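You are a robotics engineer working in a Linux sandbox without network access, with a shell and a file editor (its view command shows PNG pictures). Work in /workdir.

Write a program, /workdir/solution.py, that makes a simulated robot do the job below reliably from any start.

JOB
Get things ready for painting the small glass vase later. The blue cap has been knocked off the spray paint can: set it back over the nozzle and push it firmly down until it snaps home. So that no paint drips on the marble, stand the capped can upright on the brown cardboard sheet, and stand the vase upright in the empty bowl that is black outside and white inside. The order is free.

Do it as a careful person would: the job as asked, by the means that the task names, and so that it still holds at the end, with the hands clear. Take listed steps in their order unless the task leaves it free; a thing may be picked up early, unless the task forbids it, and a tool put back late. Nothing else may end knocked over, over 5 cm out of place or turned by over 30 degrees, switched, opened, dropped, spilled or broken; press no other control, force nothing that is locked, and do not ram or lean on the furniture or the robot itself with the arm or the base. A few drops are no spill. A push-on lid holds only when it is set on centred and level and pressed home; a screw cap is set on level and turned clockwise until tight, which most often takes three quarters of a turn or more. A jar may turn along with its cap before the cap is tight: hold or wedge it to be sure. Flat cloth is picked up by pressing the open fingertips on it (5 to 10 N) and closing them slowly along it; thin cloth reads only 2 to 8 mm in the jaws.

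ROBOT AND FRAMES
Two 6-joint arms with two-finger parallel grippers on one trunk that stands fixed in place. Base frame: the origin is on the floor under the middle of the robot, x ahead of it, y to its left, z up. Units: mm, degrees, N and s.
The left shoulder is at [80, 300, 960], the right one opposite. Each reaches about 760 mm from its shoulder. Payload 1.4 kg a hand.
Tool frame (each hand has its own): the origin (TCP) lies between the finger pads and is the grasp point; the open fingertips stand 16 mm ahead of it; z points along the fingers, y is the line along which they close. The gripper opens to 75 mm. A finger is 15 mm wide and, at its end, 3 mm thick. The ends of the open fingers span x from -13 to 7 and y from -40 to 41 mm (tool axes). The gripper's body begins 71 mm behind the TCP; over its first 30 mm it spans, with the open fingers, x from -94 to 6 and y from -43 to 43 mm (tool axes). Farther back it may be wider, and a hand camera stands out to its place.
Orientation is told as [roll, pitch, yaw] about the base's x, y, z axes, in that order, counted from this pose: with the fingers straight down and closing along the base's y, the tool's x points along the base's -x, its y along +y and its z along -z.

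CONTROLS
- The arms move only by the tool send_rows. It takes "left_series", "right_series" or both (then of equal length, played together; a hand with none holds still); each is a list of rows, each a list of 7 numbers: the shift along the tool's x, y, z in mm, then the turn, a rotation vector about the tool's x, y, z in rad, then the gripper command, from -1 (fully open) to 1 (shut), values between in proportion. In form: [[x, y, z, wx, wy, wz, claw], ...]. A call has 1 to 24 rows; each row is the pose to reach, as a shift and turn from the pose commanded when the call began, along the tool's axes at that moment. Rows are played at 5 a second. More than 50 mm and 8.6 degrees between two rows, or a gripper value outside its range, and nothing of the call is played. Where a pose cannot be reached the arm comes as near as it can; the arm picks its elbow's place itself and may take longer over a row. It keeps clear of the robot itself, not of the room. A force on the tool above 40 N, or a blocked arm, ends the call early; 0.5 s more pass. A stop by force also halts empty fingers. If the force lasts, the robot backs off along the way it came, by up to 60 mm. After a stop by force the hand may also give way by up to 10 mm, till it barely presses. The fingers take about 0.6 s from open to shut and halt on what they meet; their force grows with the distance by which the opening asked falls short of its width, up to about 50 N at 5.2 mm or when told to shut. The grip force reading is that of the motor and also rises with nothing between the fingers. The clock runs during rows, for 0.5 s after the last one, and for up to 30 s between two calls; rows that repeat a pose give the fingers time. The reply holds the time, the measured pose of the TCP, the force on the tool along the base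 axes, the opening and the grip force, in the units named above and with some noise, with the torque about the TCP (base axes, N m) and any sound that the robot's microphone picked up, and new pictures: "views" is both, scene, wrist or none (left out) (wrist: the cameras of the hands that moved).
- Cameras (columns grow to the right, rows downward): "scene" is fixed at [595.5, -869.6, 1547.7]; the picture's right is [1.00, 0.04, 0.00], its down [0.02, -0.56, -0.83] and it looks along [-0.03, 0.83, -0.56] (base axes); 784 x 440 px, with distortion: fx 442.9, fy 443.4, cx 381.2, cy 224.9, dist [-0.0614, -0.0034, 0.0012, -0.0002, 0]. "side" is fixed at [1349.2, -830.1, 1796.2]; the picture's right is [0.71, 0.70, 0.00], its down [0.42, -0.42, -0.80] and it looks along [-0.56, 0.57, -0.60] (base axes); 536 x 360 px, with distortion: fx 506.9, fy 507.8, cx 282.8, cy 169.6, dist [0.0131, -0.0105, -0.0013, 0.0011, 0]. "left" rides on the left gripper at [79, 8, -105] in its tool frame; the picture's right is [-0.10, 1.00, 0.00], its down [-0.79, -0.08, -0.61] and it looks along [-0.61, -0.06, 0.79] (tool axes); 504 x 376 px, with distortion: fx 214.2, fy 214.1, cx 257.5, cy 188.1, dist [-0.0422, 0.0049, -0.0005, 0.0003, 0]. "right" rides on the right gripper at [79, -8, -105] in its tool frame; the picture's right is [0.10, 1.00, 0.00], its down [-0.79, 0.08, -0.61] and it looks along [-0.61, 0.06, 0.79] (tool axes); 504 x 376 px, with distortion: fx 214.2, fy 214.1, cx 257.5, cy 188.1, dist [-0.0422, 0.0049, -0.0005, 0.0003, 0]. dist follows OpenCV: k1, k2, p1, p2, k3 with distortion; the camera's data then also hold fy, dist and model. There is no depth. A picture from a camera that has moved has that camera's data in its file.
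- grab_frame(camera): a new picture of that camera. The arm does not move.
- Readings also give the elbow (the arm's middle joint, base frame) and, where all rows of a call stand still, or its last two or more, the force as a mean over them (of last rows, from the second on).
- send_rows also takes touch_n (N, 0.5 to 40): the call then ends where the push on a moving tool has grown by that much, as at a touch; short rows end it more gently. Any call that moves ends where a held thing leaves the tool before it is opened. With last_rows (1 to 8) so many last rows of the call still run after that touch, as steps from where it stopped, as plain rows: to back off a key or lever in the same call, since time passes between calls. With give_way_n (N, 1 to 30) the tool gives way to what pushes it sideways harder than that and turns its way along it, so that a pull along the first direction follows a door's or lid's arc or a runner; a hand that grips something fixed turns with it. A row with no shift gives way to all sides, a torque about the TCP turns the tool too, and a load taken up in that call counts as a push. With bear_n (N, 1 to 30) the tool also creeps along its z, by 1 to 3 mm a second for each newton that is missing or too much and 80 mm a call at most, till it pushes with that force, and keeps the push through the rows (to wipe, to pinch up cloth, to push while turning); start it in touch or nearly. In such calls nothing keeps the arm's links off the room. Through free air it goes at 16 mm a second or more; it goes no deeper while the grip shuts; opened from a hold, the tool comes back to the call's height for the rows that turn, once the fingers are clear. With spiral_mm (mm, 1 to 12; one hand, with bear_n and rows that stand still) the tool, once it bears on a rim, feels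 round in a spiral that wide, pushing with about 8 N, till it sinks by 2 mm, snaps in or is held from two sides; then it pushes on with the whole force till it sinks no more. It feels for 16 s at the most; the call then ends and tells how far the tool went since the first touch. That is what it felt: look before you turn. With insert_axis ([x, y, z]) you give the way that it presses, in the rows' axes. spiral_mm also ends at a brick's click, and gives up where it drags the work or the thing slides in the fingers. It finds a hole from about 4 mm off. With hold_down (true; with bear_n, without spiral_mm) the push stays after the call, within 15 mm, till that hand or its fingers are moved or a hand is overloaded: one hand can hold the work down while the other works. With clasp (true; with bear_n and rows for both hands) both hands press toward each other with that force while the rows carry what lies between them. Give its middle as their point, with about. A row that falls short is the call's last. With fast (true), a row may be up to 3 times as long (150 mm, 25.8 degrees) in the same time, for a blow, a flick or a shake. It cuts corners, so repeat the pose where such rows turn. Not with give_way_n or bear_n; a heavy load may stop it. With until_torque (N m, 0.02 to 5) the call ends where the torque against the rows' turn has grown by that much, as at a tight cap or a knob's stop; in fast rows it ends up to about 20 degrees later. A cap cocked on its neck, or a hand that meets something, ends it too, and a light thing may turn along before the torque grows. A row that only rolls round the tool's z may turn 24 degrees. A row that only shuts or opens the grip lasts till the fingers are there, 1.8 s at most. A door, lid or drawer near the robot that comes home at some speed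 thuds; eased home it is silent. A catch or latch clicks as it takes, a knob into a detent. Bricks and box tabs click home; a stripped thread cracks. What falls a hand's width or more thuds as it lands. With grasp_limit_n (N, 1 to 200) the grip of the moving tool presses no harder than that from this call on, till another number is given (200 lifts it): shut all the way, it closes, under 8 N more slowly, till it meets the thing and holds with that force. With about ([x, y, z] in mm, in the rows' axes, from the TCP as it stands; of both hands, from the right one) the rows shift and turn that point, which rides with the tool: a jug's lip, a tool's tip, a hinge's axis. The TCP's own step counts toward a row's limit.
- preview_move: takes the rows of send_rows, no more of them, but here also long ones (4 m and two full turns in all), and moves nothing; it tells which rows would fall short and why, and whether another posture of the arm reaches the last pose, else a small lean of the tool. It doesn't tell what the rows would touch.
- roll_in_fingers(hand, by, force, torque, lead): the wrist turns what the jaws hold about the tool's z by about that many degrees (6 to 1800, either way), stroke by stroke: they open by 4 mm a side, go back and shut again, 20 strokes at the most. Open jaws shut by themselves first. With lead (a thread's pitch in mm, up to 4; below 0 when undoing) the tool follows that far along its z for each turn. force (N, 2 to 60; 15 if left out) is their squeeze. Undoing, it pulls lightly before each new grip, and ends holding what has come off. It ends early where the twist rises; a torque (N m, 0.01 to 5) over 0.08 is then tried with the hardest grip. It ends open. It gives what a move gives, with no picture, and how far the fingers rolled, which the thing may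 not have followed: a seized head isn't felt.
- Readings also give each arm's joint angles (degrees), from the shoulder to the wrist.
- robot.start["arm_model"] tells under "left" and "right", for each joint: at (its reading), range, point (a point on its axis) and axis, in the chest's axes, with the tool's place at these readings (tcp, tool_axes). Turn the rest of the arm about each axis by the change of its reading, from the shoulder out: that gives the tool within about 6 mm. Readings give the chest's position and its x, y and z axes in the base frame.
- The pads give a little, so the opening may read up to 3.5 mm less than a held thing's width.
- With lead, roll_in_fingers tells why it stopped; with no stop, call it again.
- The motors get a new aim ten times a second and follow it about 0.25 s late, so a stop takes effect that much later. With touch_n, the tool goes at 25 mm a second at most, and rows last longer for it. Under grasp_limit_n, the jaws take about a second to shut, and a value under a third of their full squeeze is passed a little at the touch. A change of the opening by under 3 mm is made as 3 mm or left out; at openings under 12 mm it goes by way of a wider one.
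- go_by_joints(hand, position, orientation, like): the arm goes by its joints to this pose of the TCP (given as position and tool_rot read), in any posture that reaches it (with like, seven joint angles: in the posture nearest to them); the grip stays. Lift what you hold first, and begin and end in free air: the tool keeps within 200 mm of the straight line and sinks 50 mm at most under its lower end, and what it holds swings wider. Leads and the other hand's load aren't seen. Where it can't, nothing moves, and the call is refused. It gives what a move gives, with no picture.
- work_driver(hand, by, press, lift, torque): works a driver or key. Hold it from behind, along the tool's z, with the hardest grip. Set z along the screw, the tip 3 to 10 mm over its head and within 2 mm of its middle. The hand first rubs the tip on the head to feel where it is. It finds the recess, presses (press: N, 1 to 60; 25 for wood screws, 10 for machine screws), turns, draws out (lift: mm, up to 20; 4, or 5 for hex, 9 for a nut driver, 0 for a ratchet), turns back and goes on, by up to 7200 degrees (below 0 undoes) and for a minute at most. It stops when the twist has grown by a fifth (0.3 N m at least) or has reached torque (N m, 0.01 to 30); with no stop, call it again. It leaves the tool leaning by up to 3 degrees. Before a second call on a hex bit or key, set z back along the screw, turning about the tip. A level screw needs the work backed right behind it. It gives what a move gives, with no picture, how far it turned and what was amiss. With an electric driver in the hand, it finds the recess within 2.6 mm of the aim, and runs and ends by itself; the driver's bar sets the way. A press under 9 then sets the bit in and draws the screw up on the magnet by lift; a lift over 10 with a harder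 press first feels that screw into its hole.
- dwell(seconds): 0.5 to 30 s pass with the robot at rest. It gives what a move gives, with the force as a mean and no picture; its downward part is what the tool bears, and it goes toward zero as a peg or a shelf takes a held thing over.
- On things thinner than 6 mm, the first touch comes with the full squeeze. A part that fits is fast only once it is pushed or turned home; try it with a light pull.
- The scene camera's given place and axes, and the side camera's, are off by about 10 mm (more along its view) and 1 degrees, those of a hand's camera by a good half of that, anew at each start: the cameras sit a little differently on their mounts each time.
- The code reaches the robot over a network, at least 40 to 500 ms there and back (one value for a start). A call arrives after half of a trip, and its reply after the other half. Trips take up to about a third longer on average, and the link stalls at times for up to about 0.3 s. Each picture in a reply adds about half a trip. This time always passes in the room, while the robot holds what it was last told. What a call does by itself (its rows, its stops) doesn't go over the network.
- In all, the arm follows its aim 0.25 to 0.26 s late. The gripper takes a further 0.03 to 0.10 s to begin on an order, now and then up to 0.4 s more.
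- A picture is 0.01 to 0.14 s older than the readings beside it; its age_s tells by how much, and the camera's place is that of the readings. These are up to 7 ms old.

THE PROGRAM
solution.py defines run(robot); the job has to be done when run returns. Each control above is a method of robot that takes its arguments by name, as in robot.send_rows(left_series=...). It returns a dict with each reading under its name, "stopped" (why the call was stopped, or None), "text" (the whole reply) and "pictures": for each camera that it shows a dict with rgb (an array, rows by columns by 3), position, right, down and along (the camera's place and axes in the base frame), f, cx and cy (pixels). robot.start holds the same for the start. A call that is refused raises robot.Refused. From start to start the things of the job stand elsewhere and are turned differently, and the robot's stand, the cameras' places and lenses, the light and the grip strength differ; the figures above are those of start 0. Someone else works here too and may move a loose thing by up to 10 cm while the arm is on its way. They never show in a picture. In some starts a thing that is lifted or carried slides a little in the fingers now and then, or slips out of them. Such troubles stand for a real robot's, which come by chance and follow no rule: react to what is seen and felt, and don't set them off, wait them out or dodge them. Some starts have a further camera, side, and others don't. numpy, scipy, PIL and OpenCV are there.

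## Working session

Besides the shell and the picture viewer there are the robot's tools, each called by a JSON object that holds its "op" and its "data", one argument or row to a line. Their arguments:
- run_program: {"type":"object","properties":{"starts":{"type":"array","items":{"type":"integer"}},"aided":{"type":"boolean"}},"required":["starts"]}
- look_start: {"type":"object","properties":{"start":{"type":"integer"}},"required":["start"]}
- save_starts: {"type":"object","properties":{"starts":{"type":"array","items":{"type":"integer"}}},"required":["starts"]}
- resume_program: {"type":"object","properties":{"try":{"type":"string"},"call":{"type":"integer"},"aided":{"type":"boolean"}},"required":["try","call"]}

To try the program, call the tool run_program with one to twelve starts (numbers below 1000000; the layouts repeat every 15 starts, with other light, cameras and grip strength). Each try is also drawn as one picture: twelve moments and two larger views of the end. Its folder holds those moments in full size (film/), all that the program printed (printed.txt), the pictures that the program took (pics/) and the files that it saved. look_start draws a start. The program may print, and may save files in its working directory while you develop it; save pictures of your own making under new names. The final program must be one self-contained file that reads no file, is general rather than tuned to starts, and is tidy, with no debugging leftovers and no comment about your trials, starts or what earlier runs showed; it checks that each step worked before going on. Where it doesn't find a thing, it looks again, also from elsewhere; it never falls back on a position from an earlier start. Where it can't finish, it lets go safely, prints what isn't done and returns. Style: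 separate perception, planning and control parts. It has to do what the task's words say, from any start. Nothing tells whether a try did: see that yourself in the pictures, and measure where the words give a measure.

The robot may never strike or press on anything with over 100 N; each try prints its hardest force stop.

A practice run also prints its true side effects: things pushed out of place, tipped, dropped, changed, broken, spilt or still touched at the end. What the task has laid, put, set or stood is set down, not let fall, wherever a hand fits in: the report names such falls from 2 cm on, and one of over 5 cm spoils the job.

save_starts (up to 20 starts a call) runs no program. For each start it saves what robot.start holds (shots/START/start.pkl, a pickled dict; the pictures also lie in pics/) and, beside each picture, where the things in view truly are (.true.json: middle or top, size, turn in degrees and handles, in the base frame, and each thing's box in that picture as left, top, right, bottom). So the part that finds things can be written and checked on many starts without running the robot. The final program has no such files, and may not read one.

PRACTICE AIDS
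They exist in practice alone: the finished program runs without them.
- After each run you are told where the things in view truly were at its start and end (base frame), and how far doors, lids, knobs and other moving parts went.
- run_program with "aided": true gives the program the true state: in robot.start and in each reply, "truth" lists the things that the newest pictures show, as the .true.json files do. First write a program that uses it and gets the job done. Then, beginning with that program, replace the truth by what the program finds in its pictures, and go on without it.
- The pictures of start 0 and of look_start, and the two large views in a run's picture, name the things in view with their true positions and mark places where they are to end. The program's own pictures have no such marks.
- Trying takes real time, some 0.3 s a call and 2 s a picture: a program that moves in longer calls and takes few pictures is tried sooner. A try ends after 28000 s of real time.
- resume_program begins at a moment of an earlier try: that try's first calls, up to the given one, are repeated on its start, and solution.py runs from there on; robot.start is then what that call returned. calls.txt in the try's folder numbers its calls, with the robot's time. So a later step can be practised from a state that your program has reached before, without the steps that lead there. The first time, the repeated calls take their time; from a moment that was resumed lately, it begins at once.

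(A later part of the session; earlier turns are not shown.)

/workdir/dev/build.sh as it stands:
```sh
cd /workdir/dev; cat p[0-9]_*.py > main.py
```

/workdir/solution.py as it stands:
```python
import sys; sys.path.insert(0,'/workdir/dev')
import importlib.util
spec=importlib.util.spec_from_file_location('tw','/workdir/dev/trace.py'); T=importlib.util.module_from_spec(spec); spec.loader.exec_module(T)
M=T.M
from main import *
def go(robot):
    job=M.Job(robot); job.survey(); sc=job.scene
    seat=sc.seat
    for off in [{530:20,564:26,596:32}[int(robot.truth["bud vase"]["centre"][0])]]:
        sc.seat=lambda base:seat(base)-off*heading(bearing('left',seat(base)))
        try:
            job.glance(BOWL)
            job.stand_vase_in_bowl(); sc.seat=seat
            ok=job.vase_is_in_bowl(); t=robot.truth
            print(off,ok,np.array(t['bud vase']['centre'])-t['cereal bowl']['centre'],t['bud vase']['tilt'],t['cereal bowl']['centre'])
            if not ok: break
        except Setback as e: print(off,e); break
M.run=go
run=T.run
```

```bash
cd /workdir/dev; cat p0_head.py p3_plan.py
```

```text
"""Cap the spray can, stand it on the cardboard sheet and stand the glass vase in the bowl.

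The parts, in order: geometry, perception, planning, control and the job itself.
Units are mm, degrees, N and s; places are in the robot's base frame.
"""
from collections import namedtuple
from functools import cached_property, partial
from itertools import product

import cv2
import numpy as np
from scipy.ndimage import gaussian_filter1d
from scipy.optimize import least_squares
from scipy.spatial.transform import Rotation

# ======================================================================================
# Geometry
# ======================================================================================

HANDS = ("left", "right")
UP = np.array([0.0, 0.0, 1.0])
FINGERS_DOWN = np.diag([-1.0, 1.0, -1.0])
MIRROR = np.diag([1.0, -1.0, 1.0])

Pose = namedtuple("Pose", "p R")


def unit(v):
    return v / (np.linalg.norm(v, axis=-1, keepdims=True) + 1e-12)


def turn(rotation_vector):
    return Rotation.from_rotvec(rotation_vector).as_matrix()


def turn_of(matrix):
    return Rotation.from_matrix(matrix).as_rotvec()


def euler(axes, angles):
    return Rotation.from_euler(axes, angles, degrees=True).as_matrix()


def heading(azimuth):
    return np.array([np.cos(np.radians(azimuth)), np.sin(np.radians(azimuth)), 0.0])


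def leaning(angles, spacing):
    """Directions at each of the angles from the vertical, all round and about `spacing` degrees apart."""
    return np.array([np.cos(angle) * UP + np.sin(angle) * heading(azimuth) for angle in np.radians(angles)
                     for azimuth in np.linspace(0, 360, 1 + int(360 * np.sin(angle) / spacing), endpoint=False)])


def tool_axes(azimuth, pitch, roll=0):
    """The fingers raised from straight down by `pitch` towards `azimuth`; without roll the jaws are level."""
    return euler("ZYZ", [azimuth, -pitch, -roll]) @ FINGERS_DOWN


def righting(axis):
    """The smallest turn that makes `axis` point up."""
    w = np.cross(axis, UP)
    return turn(unit(w) * np.arctan2(np.linalg.norm(w, axis=-1, keepdims=True), axis[..., 2:]))


def axes_along(axis):
    """Axes whose z is `axis`, for one direction or a stack of them."""
    return np.swapaxes(righting(axis), -1, -2)


def lean(pose):
    return np.degrees(np.arccos(np.clip(pose.R[2, 2], -1, 1)))


def is_fallen(pose):
    return lean(pose) > 15


def gap(a, b):
    """Distance as seen from above."""
    return np.hypot(a[0] - b[0], a[1] - b[1])


def compose(outer, inner):
    return Pose(outer.p + outer.R @ inner.p, outer.R @ inner.R)


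def relative(frame, pose):
    return Pose((pose.p - frame.p) @ frame.R, frame.R.T @ pose.R)


def between(a, b, share):
    return Pose(a.p + share * (b.p - a.p), turn(share * turn_of(b.R @ a.R.T)) @ a.R)


def shifted(pose, by):
    return Pose(pose.p + by, pose.R)


def angle_between(a, b):
    return np.degrees(np.linalg.norm(turn_of(a.R.T @ b.R)))


def standing(x, y, z):
    return Pose(np.array([x, y, z], float), np.eye(3))


def on_axis(pose, height):
    return pose.p + height * pose.R[..., 2]


def upright(pose, height):
    """The upright pose that shares the point at `height` on its z axis with `pose`."""
    return standing(*(on_axis(pose, height) - height * UP))


def azimuth_of(direction):
    return np.degrees(np.arctan2(direction[1], direction[0]))


def box(*spans):
    """A grid of points; each span is (first, last, count)."""
    return np.stack(np.meshgrid(*(np.linspace(*span) for span in spans)), -1).reshape(-1, len(spans))


class Linkage:
    """One arm's kinematics; the left arm is the mirror image of the right."""

    BASE = np.array([60.0, -300.0, 960.0])
    SHOULDER, UPPER_ARM, FOREARM, WRIST, FOREARM_BEND = 20.0, 264.0, 252.3, 74.0, 13.76
    TCP = np.array([43.9, 0.0, 166.2])
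    LOW = np.array([-90.0, -55.0, 30.0, -88.0, 2.0, -118.0])  # the elbow stays well bent
    HIGH = np.array([90.0, 118.0, 160.0, 88.0, 178.0, 118.0])
    ELBOW_RESERVE = np.array([0, 0, 10, 0, 0, 0])
    STIFFNESS = np.array([80.0, 80.0, 80.0, 10.0, 10.0, 10.0])  # N m per rad

    def __init__(self, hand):
        self.flip = MIRROR if hand == "left" else np.eye(3)
        self.base = self.flip @ self.BASE

    def forward(self, q):
        upper, fore = np.radians([q[1], q[1] + q[2] - self.FOREARM_BEND])
        reach = self.SHOULDER + self.UPPER_ARM * np.sin(upper) + self.FOREARM * np.sin(fore)
        rise = self.UPPER_ARM * np.cos(upper) + self.FOREARM * np.cos(fore)
        wrist = euler("ZY", [q[0], q[1] + q[2] + q[3] - 180])
        R = wrist @ euler("XZ", [90 - q[4], -q[5]]) @ FINGERS_DOWN
        p = self.BASE + reach * heading(q[0]) + rise * UP - self.WRIST * wrist[:, 2] + R @ self.TCP
        return Pose(self.flip @ p, self.flip @ R @ self.flip)

    def inverse(self, pose, least_elbow=FOREARM_BEND):
        """Joint angles for a pose; beyond the arm's length, those for a nearer one at the same height."""
        R = self.flip @ pose.R @ self.flip
        centre = self.flip @ pose.p - R @ self.TCP - self.BASE
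        yaw = np.degrees(np.arctan2(centre[1], centre[0]))
        in_plane = euler("z", -yaw) @ R @ FINGERS_DOWN
        pitch, swing, roll = Rotation.from_matrix(in_plane).as_euler("YXZ", degrees=True)
        x = np.hypot(*centre[:2]) - self.SHOULDER + self.WRIST * np.sin(np.radians(pitch))
        z = centre[2] + self.WRIST * np.cos(np.radians(pitch))
        a, b = self.UPPER_ARM, self.FOREARM
        longest_squared = a * a + b * b + 2 * a * b * np.cos(np.radians(least_elbow - self.FOREARM_BEND))
        x = min(x, np.sqrt(max(0, longest_squared - z * z)))
        bend = np.arccos(np.clip((x * x + z * z - a * a - b * b) / (2 * a * b), -1, 1))
        shoulder = np.degrees(np.arctan2(x, z) - np.arctan2(b * np.sin(bend), a + b * np.cos(bend)))
        elbow = np.degrees(bend) + self.FOREARM_BEND
        return np.array([yaw, shoulder, elbow, pitch + 180 - shoulder - elbow, 90 - swing, -roll])

    def slack(self, q):
        """Degrees left to the nearest end of a joint's range; negative beyond it."""
        return min((q - self.LOW).min(), (self.HIGH - q).min())

    def limited(self, q):
        """The nearest angles that the joints can take."""
        return np.clip(q, self.LOW + 0.7 - self.ELBOW_RESERVE, self.HIGH - 0.7)

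    def give(self, q, point, force):
        """Degrees by which the soft joints yield to `force` on `point` (tool frame)."""
        places = [pose.p + pose.R @ point for pose in map(self.forward, q + 0.01 * np.eye(7, 6))]
        levers = (np.array(places[:6]) - places[6]) / np.radians(0.01) / 1000
        return np.degrees(levers @ force / self.STIFFNESS)

    def true_pose(self, read, error):
        """Where the tool is, given its reading and the arm's error (6 joint offsets, 3 shifts)."""
        return shifted(self.forward(self.inverse(read) + error[:6]), error[6:])

    def joints_for(self, pose, error):
        """What the joints read when the tool truly is at `pose`."""
        return self.inverse(shifted(pose, -error[6:]), self.LOW[2] - 6) - error[:6]


LINKAGE = {hand: Linkage(hand) for hand in HANDS}


# ======================================================================================
# Planning: which hand, from where, and by which route
# ======================================================================================

Grip = namedtuple("Grip", "height depth pitches force openings weight run_in skews", defaults=[(0,)])
Way = namedtuple("Way", "hand pitch azimuth roll short", defaults=[0, 0])  # short: of the grip's usual depth

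# depth: how far the grasp point goes past the thing's axis
# run_in: the stops of the approach, as distances behind and above the grasp
GRIPS = {
    CAN: Grip(120, 3, (70, 75, 65, 80, 84, 88), 30, (60, 70), 4.0, ((190, 70), (145, 35), (100, 10), (55, 0), (0, 0))),
    CAP: Grip(33, 6, (50, 46, 54, 58, 61), 4, (48, 67), 0.1, ((170, 130), (130, 90), (90, 50), (55, 15), (0, 0))),
    VASE: Grip(95, 4, (66, 70, 75, 79, 82, 86), 15, (26, 42), 1.5, ((190, 80), (140, 45), (95, 15), (50, 3), (0, 0))),
}
GRIPS[CAPPED] = GRIPS[CAN]
SHORTEST = {CAN: 10, CAPPED: 10, CAP: 26, VASE: 8}  # by how much a grasp may fall short of its depth
LEEWAY = {CAN: 0, BOWL: 16, SHEET: 35}  # how far off the middle of these a thing may be set down
LIGHT_GRIP = 4  # under this force the vase, held by its lip, swings upright
BY_LIP = Grip(111, -4, range(15, 61, 5), 9, (26, 42), 1.0, ((110, 45), (75, 15), (40, 0), (15, 0), (0, 0)))
BY_BELLY = [Grip(30, -3, range(15, 61, 5), 12, (60, 73), 1.5, ((140, 70), (100, 30), (60, 0), (35, 0), (0, 0)),
                 (0, 15)),
            Grip(17, -6, range(48, 67, 3), 12, (58, 73), 1.2, ((140, 70), (100, 30), (60, 6), (30, 4), (0, 4)),
                 (0, 15))]
HANGING_PITCH = 60
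CARRY_HEIGHT = 28  # of a carried thing's foot over the counter
PASS_HEIGHT = 16  # of a carried thing's foot over the nozzle or the bowl's rim
FINGERTIP = np.array([7.0, 0.0, 15.0])  # the edge that presses the cap, in the tool frame
HARDEST_PRESS = 40
EYE, GAZE = np.array([79.0, 0.0, -105.0]), np.array([-0.61, 0.0, 0.79])  # of a hand's camera

HAND_HULL = np.concatenate([
    [(x, side * y, z) for side in (-1, 1) for x, y, z in
     ((7, 40, 15), (-6, 40, 13), (7, 45, -13), (-37, 40, -23), (7, 54, -35), (7, 63, -60), (-20, 63, -60))],
    box((7, 7, 1), (-20, 20, 3), (-65, -65, 1)),
    box((-94, 6, 5), (-43, 43, 4), (-71, -101, 2)),
    box((-80, -8, 3), (-36, 36, 3), (-130, -190, 3)),
    box((68, 100, 2), (-30, 30, 3), (-121, -121, 1)),
    box((30, 85, 3), (-30, 30, 3), (-95, -95, 1)),
])


def hull_with(thing, held):
    """Points on the outside of the hand and of the thing that it holds, in the tool frame."""
    rings = [np.interp(max(z, 30), *thing.profile) * heading(a) + z * UP
             for a in range(0, 360, 45) for z in (0, thing.height / 2, thing.height)]
    return np.concatenate([HAND_HULL, np.array(rings) @ held.R.T + held.p])


def clearance(pose, hull, others):
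    """The least distance between a hull and the things that stand about."""
    points = hull @ pose.R.T + pose.p
    return min((thing.distance(where, points).min() for thing, where in others.items()), default=np.inf)


def bearing(hand, place):
    return azimuth_of(place - LINKAGE[hand].base)


def nearer_hand(place):
    return min(HANDS, key=lambda hand: gap(place, LINKAGE[hand].base))


def polar(hand, radius, inward, height, pitch):
    """A pose by its distance from the shoulder and its angle towards the other arm's side."""
    azimuth = -inward if hand == "left" else inward
    return Pose(LINKAGE[hand].base * [1, 1, 0] + radius * heading(azimuth) + height * UP,
                tool_axes(azimuth, pitch))


def perch(hand, towards=None, radius=300, aside=0):
    """A pose above everything on the counter, facing a place or else straight ahead."""
    azimuth = 0 if towards is None else np.clip(bearing(hand, towards) + aside, -45, 45)
    return polar(hand, radius, -azimuth if hand == "left" else azimuth, 1170, 50)


def aimed(pose, point, within):
    """The pose, dipped as far as it takes to have a point within so many degrees of the camera's gaze."""
    azimuth = azimuth_of(pose.R[:, 2])
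    for pitch in np.arange(np.degrees(np.arccos(-pose.R[2, 2])), 31, -2):
        pose = Pose(pose.p, tool_axes(azimuth, pitch))
        if unit(point - pose.p - pose.R @ EYE) @ pose.R @ GAZE > np.cos(np.radians(within)):
            break
    return pose


def overlook(hand, place, radius=300, aside=0):
    return aimed(shifted(perch(hand, place, radius, aside), -20 * UP), place, 28)


def pose_at(way, point, back=0, up=0):
    """The hand's pose behind and above a point; it rises where it cannot come farther back."""
    room = max(0, gap(point, LINKAGE[way.hand].base) - 255)
    return Pose(point - min(back, room) * heading(way.azimuth) + (up + max(0, back - room) / 2) * UP,
                tool_axes(way.azimuth, way.pitch))


def extra_height(thing, pitch):
    """How much higher than usual a standing thing is gripped, for the hand's camera to stay off the counter."""
    return max(0, 10 - (HAND_HULL @ tool_axes(0, pitch)[2]).min() - GRIPS[thing].height)


def grasp_pose(way, thing, place, back=0, up=0):
    """The hand's pose on its way to a grasp; farther off it dips so as to keep the thing's foot in view."""
    grip = GRIPS[thing]
    height, depth = grip.height + extra_height(thing, way.pitch), grip.depth - way.short
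    point = place + height * UP + depth * heading(way.azimuth)
    if back < 90:
        return pose_at(way, point, back, up)
    pose = pose_at(way, point, max(back, gap(point, LINKAGE[way.hand].base) - 610), up)
    return aimed(pose, place - thing.radius * heading(way.azimuth), 37)


def pinch_pose(way, grip, pose, back=0, up=0):
    """The hand's pose on its way, along its fingers, to a grasp of a fallen thing."""
    axes = tool_axes(way.azimuth, way.pitch, way.roll)
    return Pose(on_axis(pose, grip.height) + (grip.depth - back) * axes[:, 2] + up * UP, axes)


def raising(way, start, lying):
    """The hand's poses that draw the fallen vase's lip up over its belly; the hand tilts along with it."""
    lip = relative(start, standing(*on_axis(lying, LIP_HEIGHT))).p
    tilt, poses = (way.pitch - HANGING_PITCH) * (1 - abs(way.roll) / 45), []
    for rise, share in ((0.7, 0.4), (1.5, 0.75), (5, 1)):
        axes = start.R @ euler("y", share * tilt)
        reach = (LIP_HEIGHT - BELLY_HEIGHT + 5) * unit(lying.R[:, 2] + rise * UP)
        poses.append(Pose(on_axis(lying, BELLY_HEIGHT) + reach - axes @ lip, axes))
    return poses


def descent(headroom):
    """The stops, as distances behind and above a place, by which a thing comes down on it."""
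    return (25, headroom), (6, min(headroom, 40))


def press_pose(way, top, back=0, up=0):
    return pose_at(way, top - tool_axes(way.azimuth, way.pitch) @ FINGERTIP, back, up)


def off_middle(sheet, place):
    """How far a place lies from the sheet's middle; below 1 it is well inside, with room all round."""
    return abs((place - sheet.p) @ sheet.R[:, :2] / (SHEET_SIZE[:2] / 2 - (130, 118))).max(-1)


class Planner:
    """Chooses hands, directions and places that are in reach and keep clear of the other things."""

    def __init__(self, scene):
        self.scene = scene

    def joints(self, hand, pose):
        return LINKAGE[hand].joints_for(pose, self.scene.errors[hand])

    def slack(self, hand, pose):
        return LINKAGE[hand].slack(self.joints(hand, pose))

    def merit(self, hand, poses, thing, hull=HAND_HULL):
        """Above 0 where all poses are in reach and touch nothing but `thing`; 20 where so with ease."""
        others = self.scene.others(thing)
        return min(20, *(min(1.5 * (self.slack(hand, pose) - 3), clearance(pose, hull, others) - 4)
                         for pose in poses))

    def seat(self, base):
        """Where to set a thing on the can, in the bowl or on the sheet: in the middle, unless that is very far."""
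        middle = self.scene.seat(base)
        hand = nearer_hand(middle)
        short = np.clip(gap(middle, LINKAGE[hand].base) - 715, 0, LEEWAY[base])
        return middle - short * heading(bearing(hand, middle))

    def headroom(self, thing, place):
        """How high over a place a thing is free to move sideways."""
        return max([CARRY_HEIGHT] + [pose.p[2] + other.height + PASS_HEIGHT - place[2]
                                     for other, pose in self.scene.others(thing).items()
                                     if gap(pose.p, place) < other.radius])

    def best_way(self, hand, pitch, thing, place, stops, short=0):
        """The merit of the best direction from which to hold a thing at a place, and that way."""
        options = []
        for swing in (0, -12, 12, -24, 24, -36, 36):
            way = Way(hand, pitch, bearing(hand, place) + swing, short=short)
            merit = self.merit(hand, [grasp_pose(way, thing, place, *stop) for stop in stops], thing)
            options.append((merit - 0.15 * abs(swing), way))
        return max(options, key=lambda option: option[0])

    def taking(self, hand, pitch, thing, place, short):
        stops = *GRIPS[thing].run_in, (12, self.headroom(thing, place))
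        return self.best_way(hand, pitch, thing, place, stops, short)

    def setting(self, hand, pitch, thing, place):
        return self.best_way(hand, pitch, thing, place, (*descent(self.headroom(thing, place)), (0, 0), (80, 10)))

    def grasp(self, thing, source, target, short=0):
        """The way to take a thing so that it can be set down on a target, or None."""
        options = []
        for hand in HANDS:
            for rank, pitch in enumerate(GRIPS[thing].pitches):
                setting, _ = self.setting(hand, pitch, thing, target)
                if setting > 0:
                    taking, way = self.taking(hand, pitch, thing, source, short)
                    far = gap(source, LINKAGE[hand].base) + gap(target, LINKAGE[hand].base)
                    cost = 2 * rank + far / 100 + 3 * extra_height(thing, pitch)
                    options += [(min(taking, setting) - cost, way)] * int(taking > 0)
        return max(options, key=lambda option: option[0])[1] if options else None

    def pinch(self, grip, pose, hands=HANDS):
        """The merit of the best way to take the fallen vase by a grip, and that way; below 0 if there is none."""
        point, options = on_axis(pose, grip.height), [(-np.inf, None)]
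        fingers = HAND_HULL[:, 2] > -30
        for hand, swing, pitch, askew in product(hands, range(-88, 89, 8), grip.pitches, grip.skews):
            azimuth = bearing(hand, point) + swing
            x, y, _ = pose.R[:, 2] @ tool_axes(azimuth, pitch)
            square = np.degrees(np.arctan(y / x))  # the roll that sets the jaws square to the vase
            skew = min(askew, abs(square))
            way = Way(hand, pitch, azimuth, square - np.copysign(skew, square))
            grasp = pinch_pose(way, grip, pose, *grip.run_in[-1])
            if abs(way.roll) > 45 or self.slack(hand, grasp) < 0:
                continue
            points = HAND_HULL @ grasp.R.T + grasp.p
            over = points[:, 2] - self.scene.level
            merit = min(12, 4 + self.merit(hand, [grasp, pinch_pose(way, grip, pose, 50)], VASE),
                        VASE.distance(pose, points[~fingers]).min() - 4, over[~fingers].min() - 8,
                        3 * over[fingers].min())
            options += [(merit / (1 + skew / 20 + abs(way.roll) / 60 + pitch / 200), way)] * int(merit > 0)
        return max(options, key=lambda option: option[0])

    def free_places(self, thing, near, margin, inset=0):
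        """Places with room for a thing, the nearest first; they lie among those where things have stood."""
        low, high = self.scene.ground()
        places = lattice(low + (inset, 0), high, 20, [self.scene.level])
        places = places[self.scene.room(places, thing) > margin]
        return places[np.argsort(gap(places.T, near))]

    def relaying(self, way, grip, pose, least):
        """The hand's pose that lays the vase where its lip can be taken with more than the `least` merit, or None."""
        grasp = pinch_pose(way, grip, pose, *grip.run_in[-1])
        held, best = relative(grasp, pose), (least, None)
        hull = hull_with(VASE, held)
        for place in self.free_places(VASE, LINKAGE[way.hand].base, 60)[:45:4]:
            for swing in (-75, -50, -25, 0, 25, 50, 75):
                there = Pose(np.r_[place[:2], grasp.p[2]],
                             tool_axes(bearing(way.hand, place) + swing, way.pitch, way.roll))
                laid = compose(there, held)
                if (self.inland(upright(laid, LIP_HEIGHT)) > 0
                        and self.merit(way.hand, [there], VASE, hull) > 6):
                    merit = self.pinch(BY_LIP, laid, [way.hand])[0] - abs(swing) / 75
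                    best = max(best, (merit, there), key=lambda option: option[0])
            if best[0] > 7:
                break
        return best[1]

    def stopover(self, thing, source, target):
        """A way to take a thing, with the very fingertips if need be, and a place to leave it for a better grasp."""
        places = [np.r_[(source + share * (target - source))[:2], self.scene.level] for share in (0.4, 0.25, 0.55, 0.7)]
        places += list(self.free_places(thing, source, 70, 40)[:60:10])
        places = [place for place in places if self.scene.room(place, thing) > 70 and self.grasp(thing, place, target)]
        for short, place in product(np.linspace(0, SHORTEST[thing], 3), places):
            if way := self.grasp(thing, source, place, short):
                return way, place
        return None, None

    def resting_place(self, hand, pitch, thing, near):
        """Where to stand a held thing for the time being: the nearest free place in reach, else right below."""
        for place in self.free_places(thing, near, thing.radius + 25, thing.radius):
            if self.setting(hand, pitch, thing, place)[0] > 3:
                return place
        return np.r_[near[:2], self.scene.level]

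    def inland(self, pose):
        """How far a pose lies, at the least, from the counter's front edge."""
        return pose.p[0] - self.scene.ground()[0][0]

    def staging(self, hand, start, low, over, thing, base, hull):
        """The pose, as high as `low`, from which a thing is best raised beside its base to come `over` it."""
        options = []
        for angle, room in product(range(105, 256, 15), (20, 32)):
            aside = (base.radius + thing.radius + room) * heading(azimuth_of(over.R[:, 2]) + angle)
            foot, head = shifted(low, aside), shifted(over, aside)
            merit = min(14, self.merit(hand, [between(foot, head, t) for t in (0, 0.3, 0.6, 1)], thing, hull))
            options.append((merit + min(self.inland(foot), 120) / 12 - gap(start.p, foot.p) / 30 - room / 12, foot))
        return max(options, key=lambda option: option[0])[1]

    def route(self, hand, start, goal, thing, hull):
        """Poses that lead from start to goal, as low and as straight as the things about allow."""
        across = unit(np.cross(goal.p - start.p, UP))
        options = []
        for rise, aside in ((None, 0), (0, 0), (0, 70), (0, -70), (50, 0), (110, 0), (170, 0)):
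            poses = [goal]
            if rise is not None:
                top = max(start.p[2], goal.p[2]) + rise
                first, last = (shifted(pose, (top - pose.p[2]) * UP) for pose in (start, goal))
                poses = [first, shifted(between(first, last, 0.5), aside * across), last, goal]
            samples = [between(a, b, t) for a, b in zip([start] + poses, poses) for t in np.linspace(0.1, 1, 10)]
            risk = (rise or 0) / 8 + max(0, 20 - min(map(self.inland, samples))) if thing else 0
            options.append((self.merit(hand, samples, thing, hull) - len(options) - risk, poses))
        poses = max(options, key=lambda option: option[0])[1]
        return [b for a, b in zip([start] + poses, poses) if np.linalg.norm(b.p - a.p) > 3 or b is goal]

    def press(self, top):
        """The steepest way of the nearer hand to press straight down on the cap's top, or None."""
        hand = nearer_hand(top)
        for pitch in range(46, 84, 3):
            way = Way(hand, pitch, bearing(hand, top))
            touch = press_pose(way, top)
            q = self.joints(hand, touch)
            pressing = q - LINKAGE[hand].give(q, FINGERTIP, HARDEST_PRESS * UP)
            if LINKAGE[hand].slack(pressing) > 4 and self.merit(hand, [touch, shifted(touch, 25 * UP)], CAPPED) > 8:
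                return way
        return None

    def can_be_capped(self, place, slack):
        seat, pitch = place + CAP_SEAT * UP, GRIPS[CAP].pitches[-2]
        return any(all(self.slack(hand, grasp_pose(Way(hand, pitch, bearing(hand, place)), CAP, seat, *stop)) > slack
                       for stop in descent(CAN.height + PASS_HEIGHT - CAP_SEAT)) for hand in HANDS)

    def capping_spot(self, sheet):
        """The place on the sheet, nearest its middle, where a hand can lower the cap onto the can, or None."""
        corner = SHEET_SIZE[:2] / 2 - 50
        spots = lattice(-corner, corner, 10, [SHEET_SIZE[2]]) @ sheet.R.T + sheet.p
        for spot in spots[np.argsort(off_middle(sheet, spots) + gap(spots.T, sheet.p) / 200)]:
            if self.scene.room(spot, CAN) > 90 and self.can_be_capped(spot, 14):
                return spot
        return None
```

```bash
cd /workdir/dev; cat p2_scene.py p4_ctl.py; sh build.sh; cp trace.py ../solution.py
```

```text
class Scene:
    """What is known of the room: the errors of arms and cameras, and where the things stand."""

    AREA = (330, -600), (880, 450)
    SEATS = {CAN: CAP_SEAT, BOWL: BOWL_FLOOR, SHEET: SHEET_SIZE[2]}

    def __init__(self, link):
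        self.link = link
        self.fixed = [camera for camera in link.readings["pictures"] if camera not in HANDS]
        self.errors = {camera: np.zeros(9 if camera in HANDS else 6) for camera in (*HANDS, *self.fixed)}
        self.mounts, self.poses, self.level = {}, {}, COUNTER_HEIGHT
        self.stands = []  # places at which things have stood on the counter
        self.lost = {}  # the places near which things were last lost from sight or from the hand

    def view(self, camera):
        view = self.link.view(camera)
        view.pose = camera_pose(view, self.errors, self.mounts)
        if camera in HANDS:
            view.gripper = gripper_mask(view, camera, self.mounts[camera], self.link.opening(camera))
        return view

    def learn_mount(self, hand):
        """Find how a hand's camera sits; tells whether the fingers showed well enough."""
        view = self.link.view(hand)
        mount = find_mount(view, hand, self.link.opening(hand))
        self.mounts[hand] = mount or relative(view.read, view.stated)
        return mount is not None

    def calibrate(self, views):
        sightings = [Sighting(view, thing, fit) for view in views for thing in LANDMARKS
                     if (fit := find_coloured(view, thing, *self.AREA, COUNTER_HEIGHT,
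                                              5 if view.camera in HANDS else 1.5))]
        (errors, self.level, places), _ = calibrate(sightings, list(self.errors), self.mounts)
        self.errors.update(errors)
        self.poses = {thing: standing(*place) for thing, place in places.items()}
        self.stands = list(places.values())
        for view in views:
            view.pose = camera_pose(view, self.errors, self.mounts)

    def lose(self, thing):
        if thing in self.poses:
            self.lost[thing] = self.poses.pop(thing).p

    def search(self, thing, views, within=320):
        """Look for a thing all over the counter; tells whether it was found.

        The vase, once it has been lost, may have fallen; it is then looked for `within` mm of that place.
        """
        area = self.AREA
        if thing is SHEET:
            pose = find_sheet(views, *area, self.level)
        elif thing is VASE:
            if VASE in self.lost:
                area = np.clip(self.lost[VASE][:2] + [[-within], [within]], *area)
            pose, score = find_glass(views, VASE.fine, self.open_places(*area, self.level),
                                     self.can_rest if VASE in self.lost else None)
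            pose = pose if score > 0.3 else None
        else:
            group = agreeing([Sighting(view, thing, fit) for view in views
                              if (fit := find_coloured(view, thing, *area, self.level, 1))
                              and self.room(fit.pose.p, thing) > thing.radius / 2])
            pose = standing(*np.median([s.fit.pose.p for s in group], axis=0)) if len(group) > 1 else None
        self.poses.pop(thing, None)
        if pose:
            self.poses[thing] = pose
            self.stands += [pose.p] * (not is_fallen(pose))
        return pose is not None

    def sight(self, thing, view, within=130):
        """Where one picture shows a thing, near its last place, or None."""
        last = self.poses[thing]
        area = last.p[:2] - within, last.p[:2] + within, last.p[2]
        if thing is SHEET:
            return find_sheet([view], *area)
        if thing is VASE and is_fallen(last):
            pose, score = refine_glass([view], VASE.fine, last, VASE.height / 2, 8, 5)
            return pose if score > 0.25 else None
        if thing is VASE:
            pose, score = match_glass(view, last, (10, 10, 4))
            rival, better = find_glass([view], VASE.fine, self.open_places(*area))
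            return pose if score > 0.3 and (better < score + 0.07 or gap(rival.p, pose.p) < 15) else None
        fit = find_coloured(view, thing, *area, 0.7)
        return fit and upright(fit.pose, thing.height / 2)

    def spot(self, thing, view, within=130):
        """Find a thing again near its last place; gives how far it has moved, or None."""
        last, pose = self.poses[thing], self.sight(thing, view, within)
        self.poses[thing] = pose or last
        return pose and gap(pose.p, last.p)

    def seat(self, base):
        """The place that a thing takes on the can, in the bowl or on the sheet."""
        return self.poses[base].p + self.SEATS[base] * UP

    def others(self, *things):
        """The things that stand up from the counter, apart from the named ones, with their poses."""
        return {thing: pose for thing, pose in self.poses.items() if thing not in (SHEET, *things)}

    def room(self, places, thing):
        """How far it is from places on the counter to the nearest of the other things."""
        column = places[..., None, :] + np.outer((10, 35, 60), UP)
        return np.min([other.distance(pose, column).min(-1) for other, pose in self.others(thing).items()]
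                      + [np.full(places.shape[:-1], np.inf)], axis=0)

    def ground(self):
        """Two corners of an area that surely is counter, as things have stood all round it."""
        return np.min(self.stands, axis=0)[:2] - (25, 0), np.max(self.stands, axis=0)[:2] + (0, 50)

    def open_places(self, low, high, level):
        """The places in an area at which the vase could be."""
        places = lattice(low, high, 5, [level])
        return places[self.room(places, VASE) > 18]

    def can_rest(self, poses):
        """Which of a stack of poses the fallen vase could keep: flat and free, or with its neck against something."""
        free = np.full(len(poses.p), np.inf)
        for (other, pose), (height, radius) in product(self.others(VASE).items(), VASE_PROFILE[3:]):
            free = np.minimum(free, other.distance(pose, on_axis(poses, height)) - radius)
        return (free > -15) & ((poses.R[:, 2, 2] < 0) | (free < 12))

    def in_hand(self, thing, view, expected, height):
        """The pose of a thing that is held at `height`, or None if the picture does not show it."""
        if thing is VASE:
            pose, score = match_glass(view, expected, (4, 1, 6), LIP_HEIGHT, range(-32, 33, 4))
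            slid = abs(pose.p[2] - expected.p[2]) > 5 or angle_between(pose, expected) > 5
            return None if score < 0.4 else pose if slid else expected
        shapes = [thing.fine]
        if thing is CAP:
            shapes.append(Pinched(CAP.fine, (self.link.opening(view.camera) + 0.8) / (2 * CAP.radius - 2)))
        fits = [fit_pose(view, shape, expected, 8, 5, height * UP, (5, 4, 3, 2, 1.5, 1, 0.7, 0.7),
                         start=shifted(expected, -slid * UP)) for shape in shapes for slid in (0, 8, 16)]
        best = max(filter(None, fits), key=lambda fit: fit.support, default=None)
        return best.pose if best and best.support > 0.5 else None

    def cap_on_can(self, view):
        """Look for the cap on top of the can; tells whether it sits there about level and centred."""
        self.poses.pop(CAP, None)
        if self.spot(CAN, view, 40) is None:
            return False
        seat = standing(*self.seat(CAN))
        fits = [fit_pose(view, CAP.fine, seat, 8, 10, 23 * UP, (5, 4, 3, 2, 1.5, 1, 0.7, 0.7),
                         start=shifted(seat, rise * UP)) for rise in (0, 10)]
        best = max(filter(None, fits), key=lambda fit: fit.support, default=None)
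        if not best or best.support < 0.6:
            return False
        self.poses[CAP] = upright(best.pose, 23)
        return np.linalg.norm(best.pose.p - seat.p) < 8 and lean(best.pose) < 10

    def join_cap(self):
        self.poses.pop(CAP)
        self.poses[CAPPED] = self.poses.pop(CAN)

    def part_cap(self):
        self.poses[CAN] = self.poses.pop(CAPPED)
        self.poses[CAP] = standing(*self.seat(CAN))

    def vase_in_bowl(self, views):
        """Whether the views show the vase standing upright in the bowl."""
        floor = self.seat(BOWL)
        places = lattice(floor[:2] - 25, floor[:2] + 25, 5, floor[2:])
        pose, score = find_glass(views, vase_edges(3, foot=False), places)
        if score > 0.25:
            self.poses[VASE] = pose
        return score > 0.25
# ======================================================================================
# Control
# ======================================================================================

OPEN, SHUT = -1.0, 1.0
NO_LOAD = np.zeros(3), np.zeros(3)


class Setback(Exception):
    """A step did not go as planned; its text tells what was seen or felt."""


class Impasse(Setback):
    """No way to go on is seen, unless `thing` turns out to be elsewhere than it is thought to be."""

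    def __init__(self, text, thing=None):
        super().__init__(text)
        self.thing = thing


class Link:
    """The connection to the robot, with its newest readings and what its microphone has heard."""

    def __init__(self, robot):
        self.robot, self.readings, self.heard = robot, robot.start, []

    def call(self, name, **arguments):
        try:
            reply = getattr(self.robot, name)(**arguments)
        except self.robot.Refused as refusal:
            raise Setback(f"{name} was refused: {refusal}") from None
        if "left_position" in reply:
            self.readings = reply
        self.heard += [line for line in reply["text"].splitlines() if line.startswith("heard")]
        return reply

    def read_pose(self, hand):
        axes = euler("xyz", self.readings[hand + "_tool_rot"]) @ FINGERS_DOWN
        return Pose(np.array(self.readings[hand + "_position"], float), axes)

    def opening(self, hand):
        return self.readings[hand + "_opening"]

    def view(self, camera):
        if camera in HANDS:
            self.call("dwell", seconds=0.5)
        picture = self.call("grab_frame", camera=camera)["pictures"][camera]
        return View(camera, picture, self.read_pose(camera) if camera in HANDS else None)


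class Arm:
    """Moves one hand between true poses, making up for its error, its friction and its load.

    The joints are springs, so a force is made by commanding them past the pose that they hold.
    """

    FRICTION = np.array([0.15, 0.5, 0.45, 0.4, 0.12, 0.12])  # degrees by which a joint trails, at first

    def __init__(self, link, hand, errors):
        self.link, self.hand, self.errors, self.linkage = link, hand, errors, LINKAGE[hand]
        self.command, self.claw = link.read_pose(hand), OPEN
        self.adrift = False  # after a stop the commanded pose is only roughly known
        self.bias, self.friction = np.zeros(6), self.FRICTION
        self.lead = np.zeros(6)  # the direction in which each joint last moved
        self.load = NO_LOAD  # a point in the tool frame, and the force on it

    @property
    def pose(self):
        return self.linkage.true_pose(self.link.read_pose(self.hand), self.errors[self.hand])

    @property
    def joints(self):
        return self.linkage.inverse(self.link.read_pose(self.hand))

    def joints_for(self, pose):
        return self.linkage.joints_for(pose, self.errors[self.hand])

    def give(self, q, point, force):
        return self.linkage.give(q + self.errors[self.hand][:6], point, force)

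    def command_for(self, q):
        return self.linkage.forward(self.linkage.limited(q + self.bias))

    def play(self, commands, **options):
        """Send the commands as rows, with more rows between those that are too far apart."""
        rows = []
        for last, command in zip([self.command] + commands, commands):
            parts = 1 + int(max(np.linalg.norm(command.p - last.p) / 48, angle_between(last, command) / 8.3))
            rows += [between(last, command, share) for share in np.arange(1, parts + 1) / parts]
        while rows:
            steps = [relative(self.command, row) for row in rows[:24]]
            series = [[*map(float, step.p), *map(float, turn_of(step.R)), self.claw] for step in steps]
            reply = self.link.call("send_rows", **{self.hand + "_series": series}, **options)
            self.command, rows = rows[len(steps) - 1], rows[24:]
            if reply["stopped"] or "out of reach" in reply["text"]:
                self.command, self.adrift = self.link.read_pose(self.hand), True
                raise Setback(reply["stopped"] or f"the {self.hand} hand fell short of a pose")

    def move(self, target, speed=150):
        """One straight move with soft ends, at about `speed` mm/s."""
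        here = self.pose
        seconds = max(np.linalg.norm(target.p - here.p) / speed, angle_between(here, target) / 24)
        count = max(1, int(np.ceil(5 * seconds)) + (seconds > 0.2))
        if count > 22:
            self.move(between(here, target, 0.5), speed)
            return self.move(target, speed)
        t = np.arange(1, count + 1) / count
        path = [self.joints] + [self.joints_for(between(here, target, share))
                                for share in t - 0.08 * np.sin(2 * np.pi * t)]
        self.lead, commands = np.zeros(6), []
        for before, q in zip(path, path[1:]):
            self.lead = np.clip(self.lead + 7 * (q - before), -1, 1)
            commands.append(self.command_for(q + self.lead * self.friction - self.give(q, *self.load)))
        self.play(commands)

    def settle(self, target, speed=150, across=1.2, height=3.0):
        """Move, then correct till the hand is within the tolerances (mm) and about a degree."""
        for _ in range(6):
            self.move(target, speed)
            miss = np.clip(self.joints_for(target) - self.joints, -1, 1)
            self.bias = np.clip(self.bias + 0.2 * miss, -1.5, 1.5)
            self.friction = np.clip(self.friction + 0.2 * miss * self.lead, 0.4 * self.FRICTION, 2 * self.FRICTION)
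            here = self.pose
            if (gap(here.p, target.p) < across and abs(here.p[2] - target.p[2]) < height
                    and angle_between(here, target) < 1):
                break

    def lift(self, height, point, weight):
        """Raise a thing that hangs at `point` (tool frame), and learn its weight from the sag."""
        target = shifted(self.pose, height * UP)
        for _ in range(4):
            self.load = point, -weight * UP
            self.move(target, 40)
            per_newton = self.give(self.joints, point, -UP)
            extra = (self.joints - self.joints_for(target)) @ per_newton / (per_newton @ per_newton)
            if abs(extra) < 0.6:
                break
            weight = np.clip(weight + extra, 0, 7)

    def push(self, point, forces):
        """Hold the pose and bear down at `point` (tool frame) with each of the forces in turn."""
        q = self.joints
        self.play([self.command_for(q - self.give(q, point, force * UP)) for force in forces])

    def press(self, point, force):
        """Bear down briefly at `point` (tool frame); where the robot calls the arm blocked, that ends the press."""
        try:
            self.push(point, force * np.r_[np.linspace(0.15, 1, 9), 1, 1, np.linspace(0.9, 0.04, 9)])
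        except Setback:
            self.take_bearings()

    def grip(self, claw, force=200):
        self.claw = claw
        self.play([self.command] * 8, grasp_limit_n=force)

    def take_bearings(self):
        """After a stop: command the pose outright, so that it is known again."""
        if self.adrift:
            self.bias = np.zeros(6)
            self.command = self.command_for(self.joints - self.give(self.joints, *self.load))
            angles = Rotation.from_matrix(self.command.R @ FINGERS_DOWN).as_euler("xyz", degrees=True)
            self.link.call("go_by_joints", hand=self.hand, position=self.command.p.tolist(),
                           orientation=angles.tolist(), like=list(self.link.readings[self.hand + "_joint angles"]))
            self.adrift = False
```

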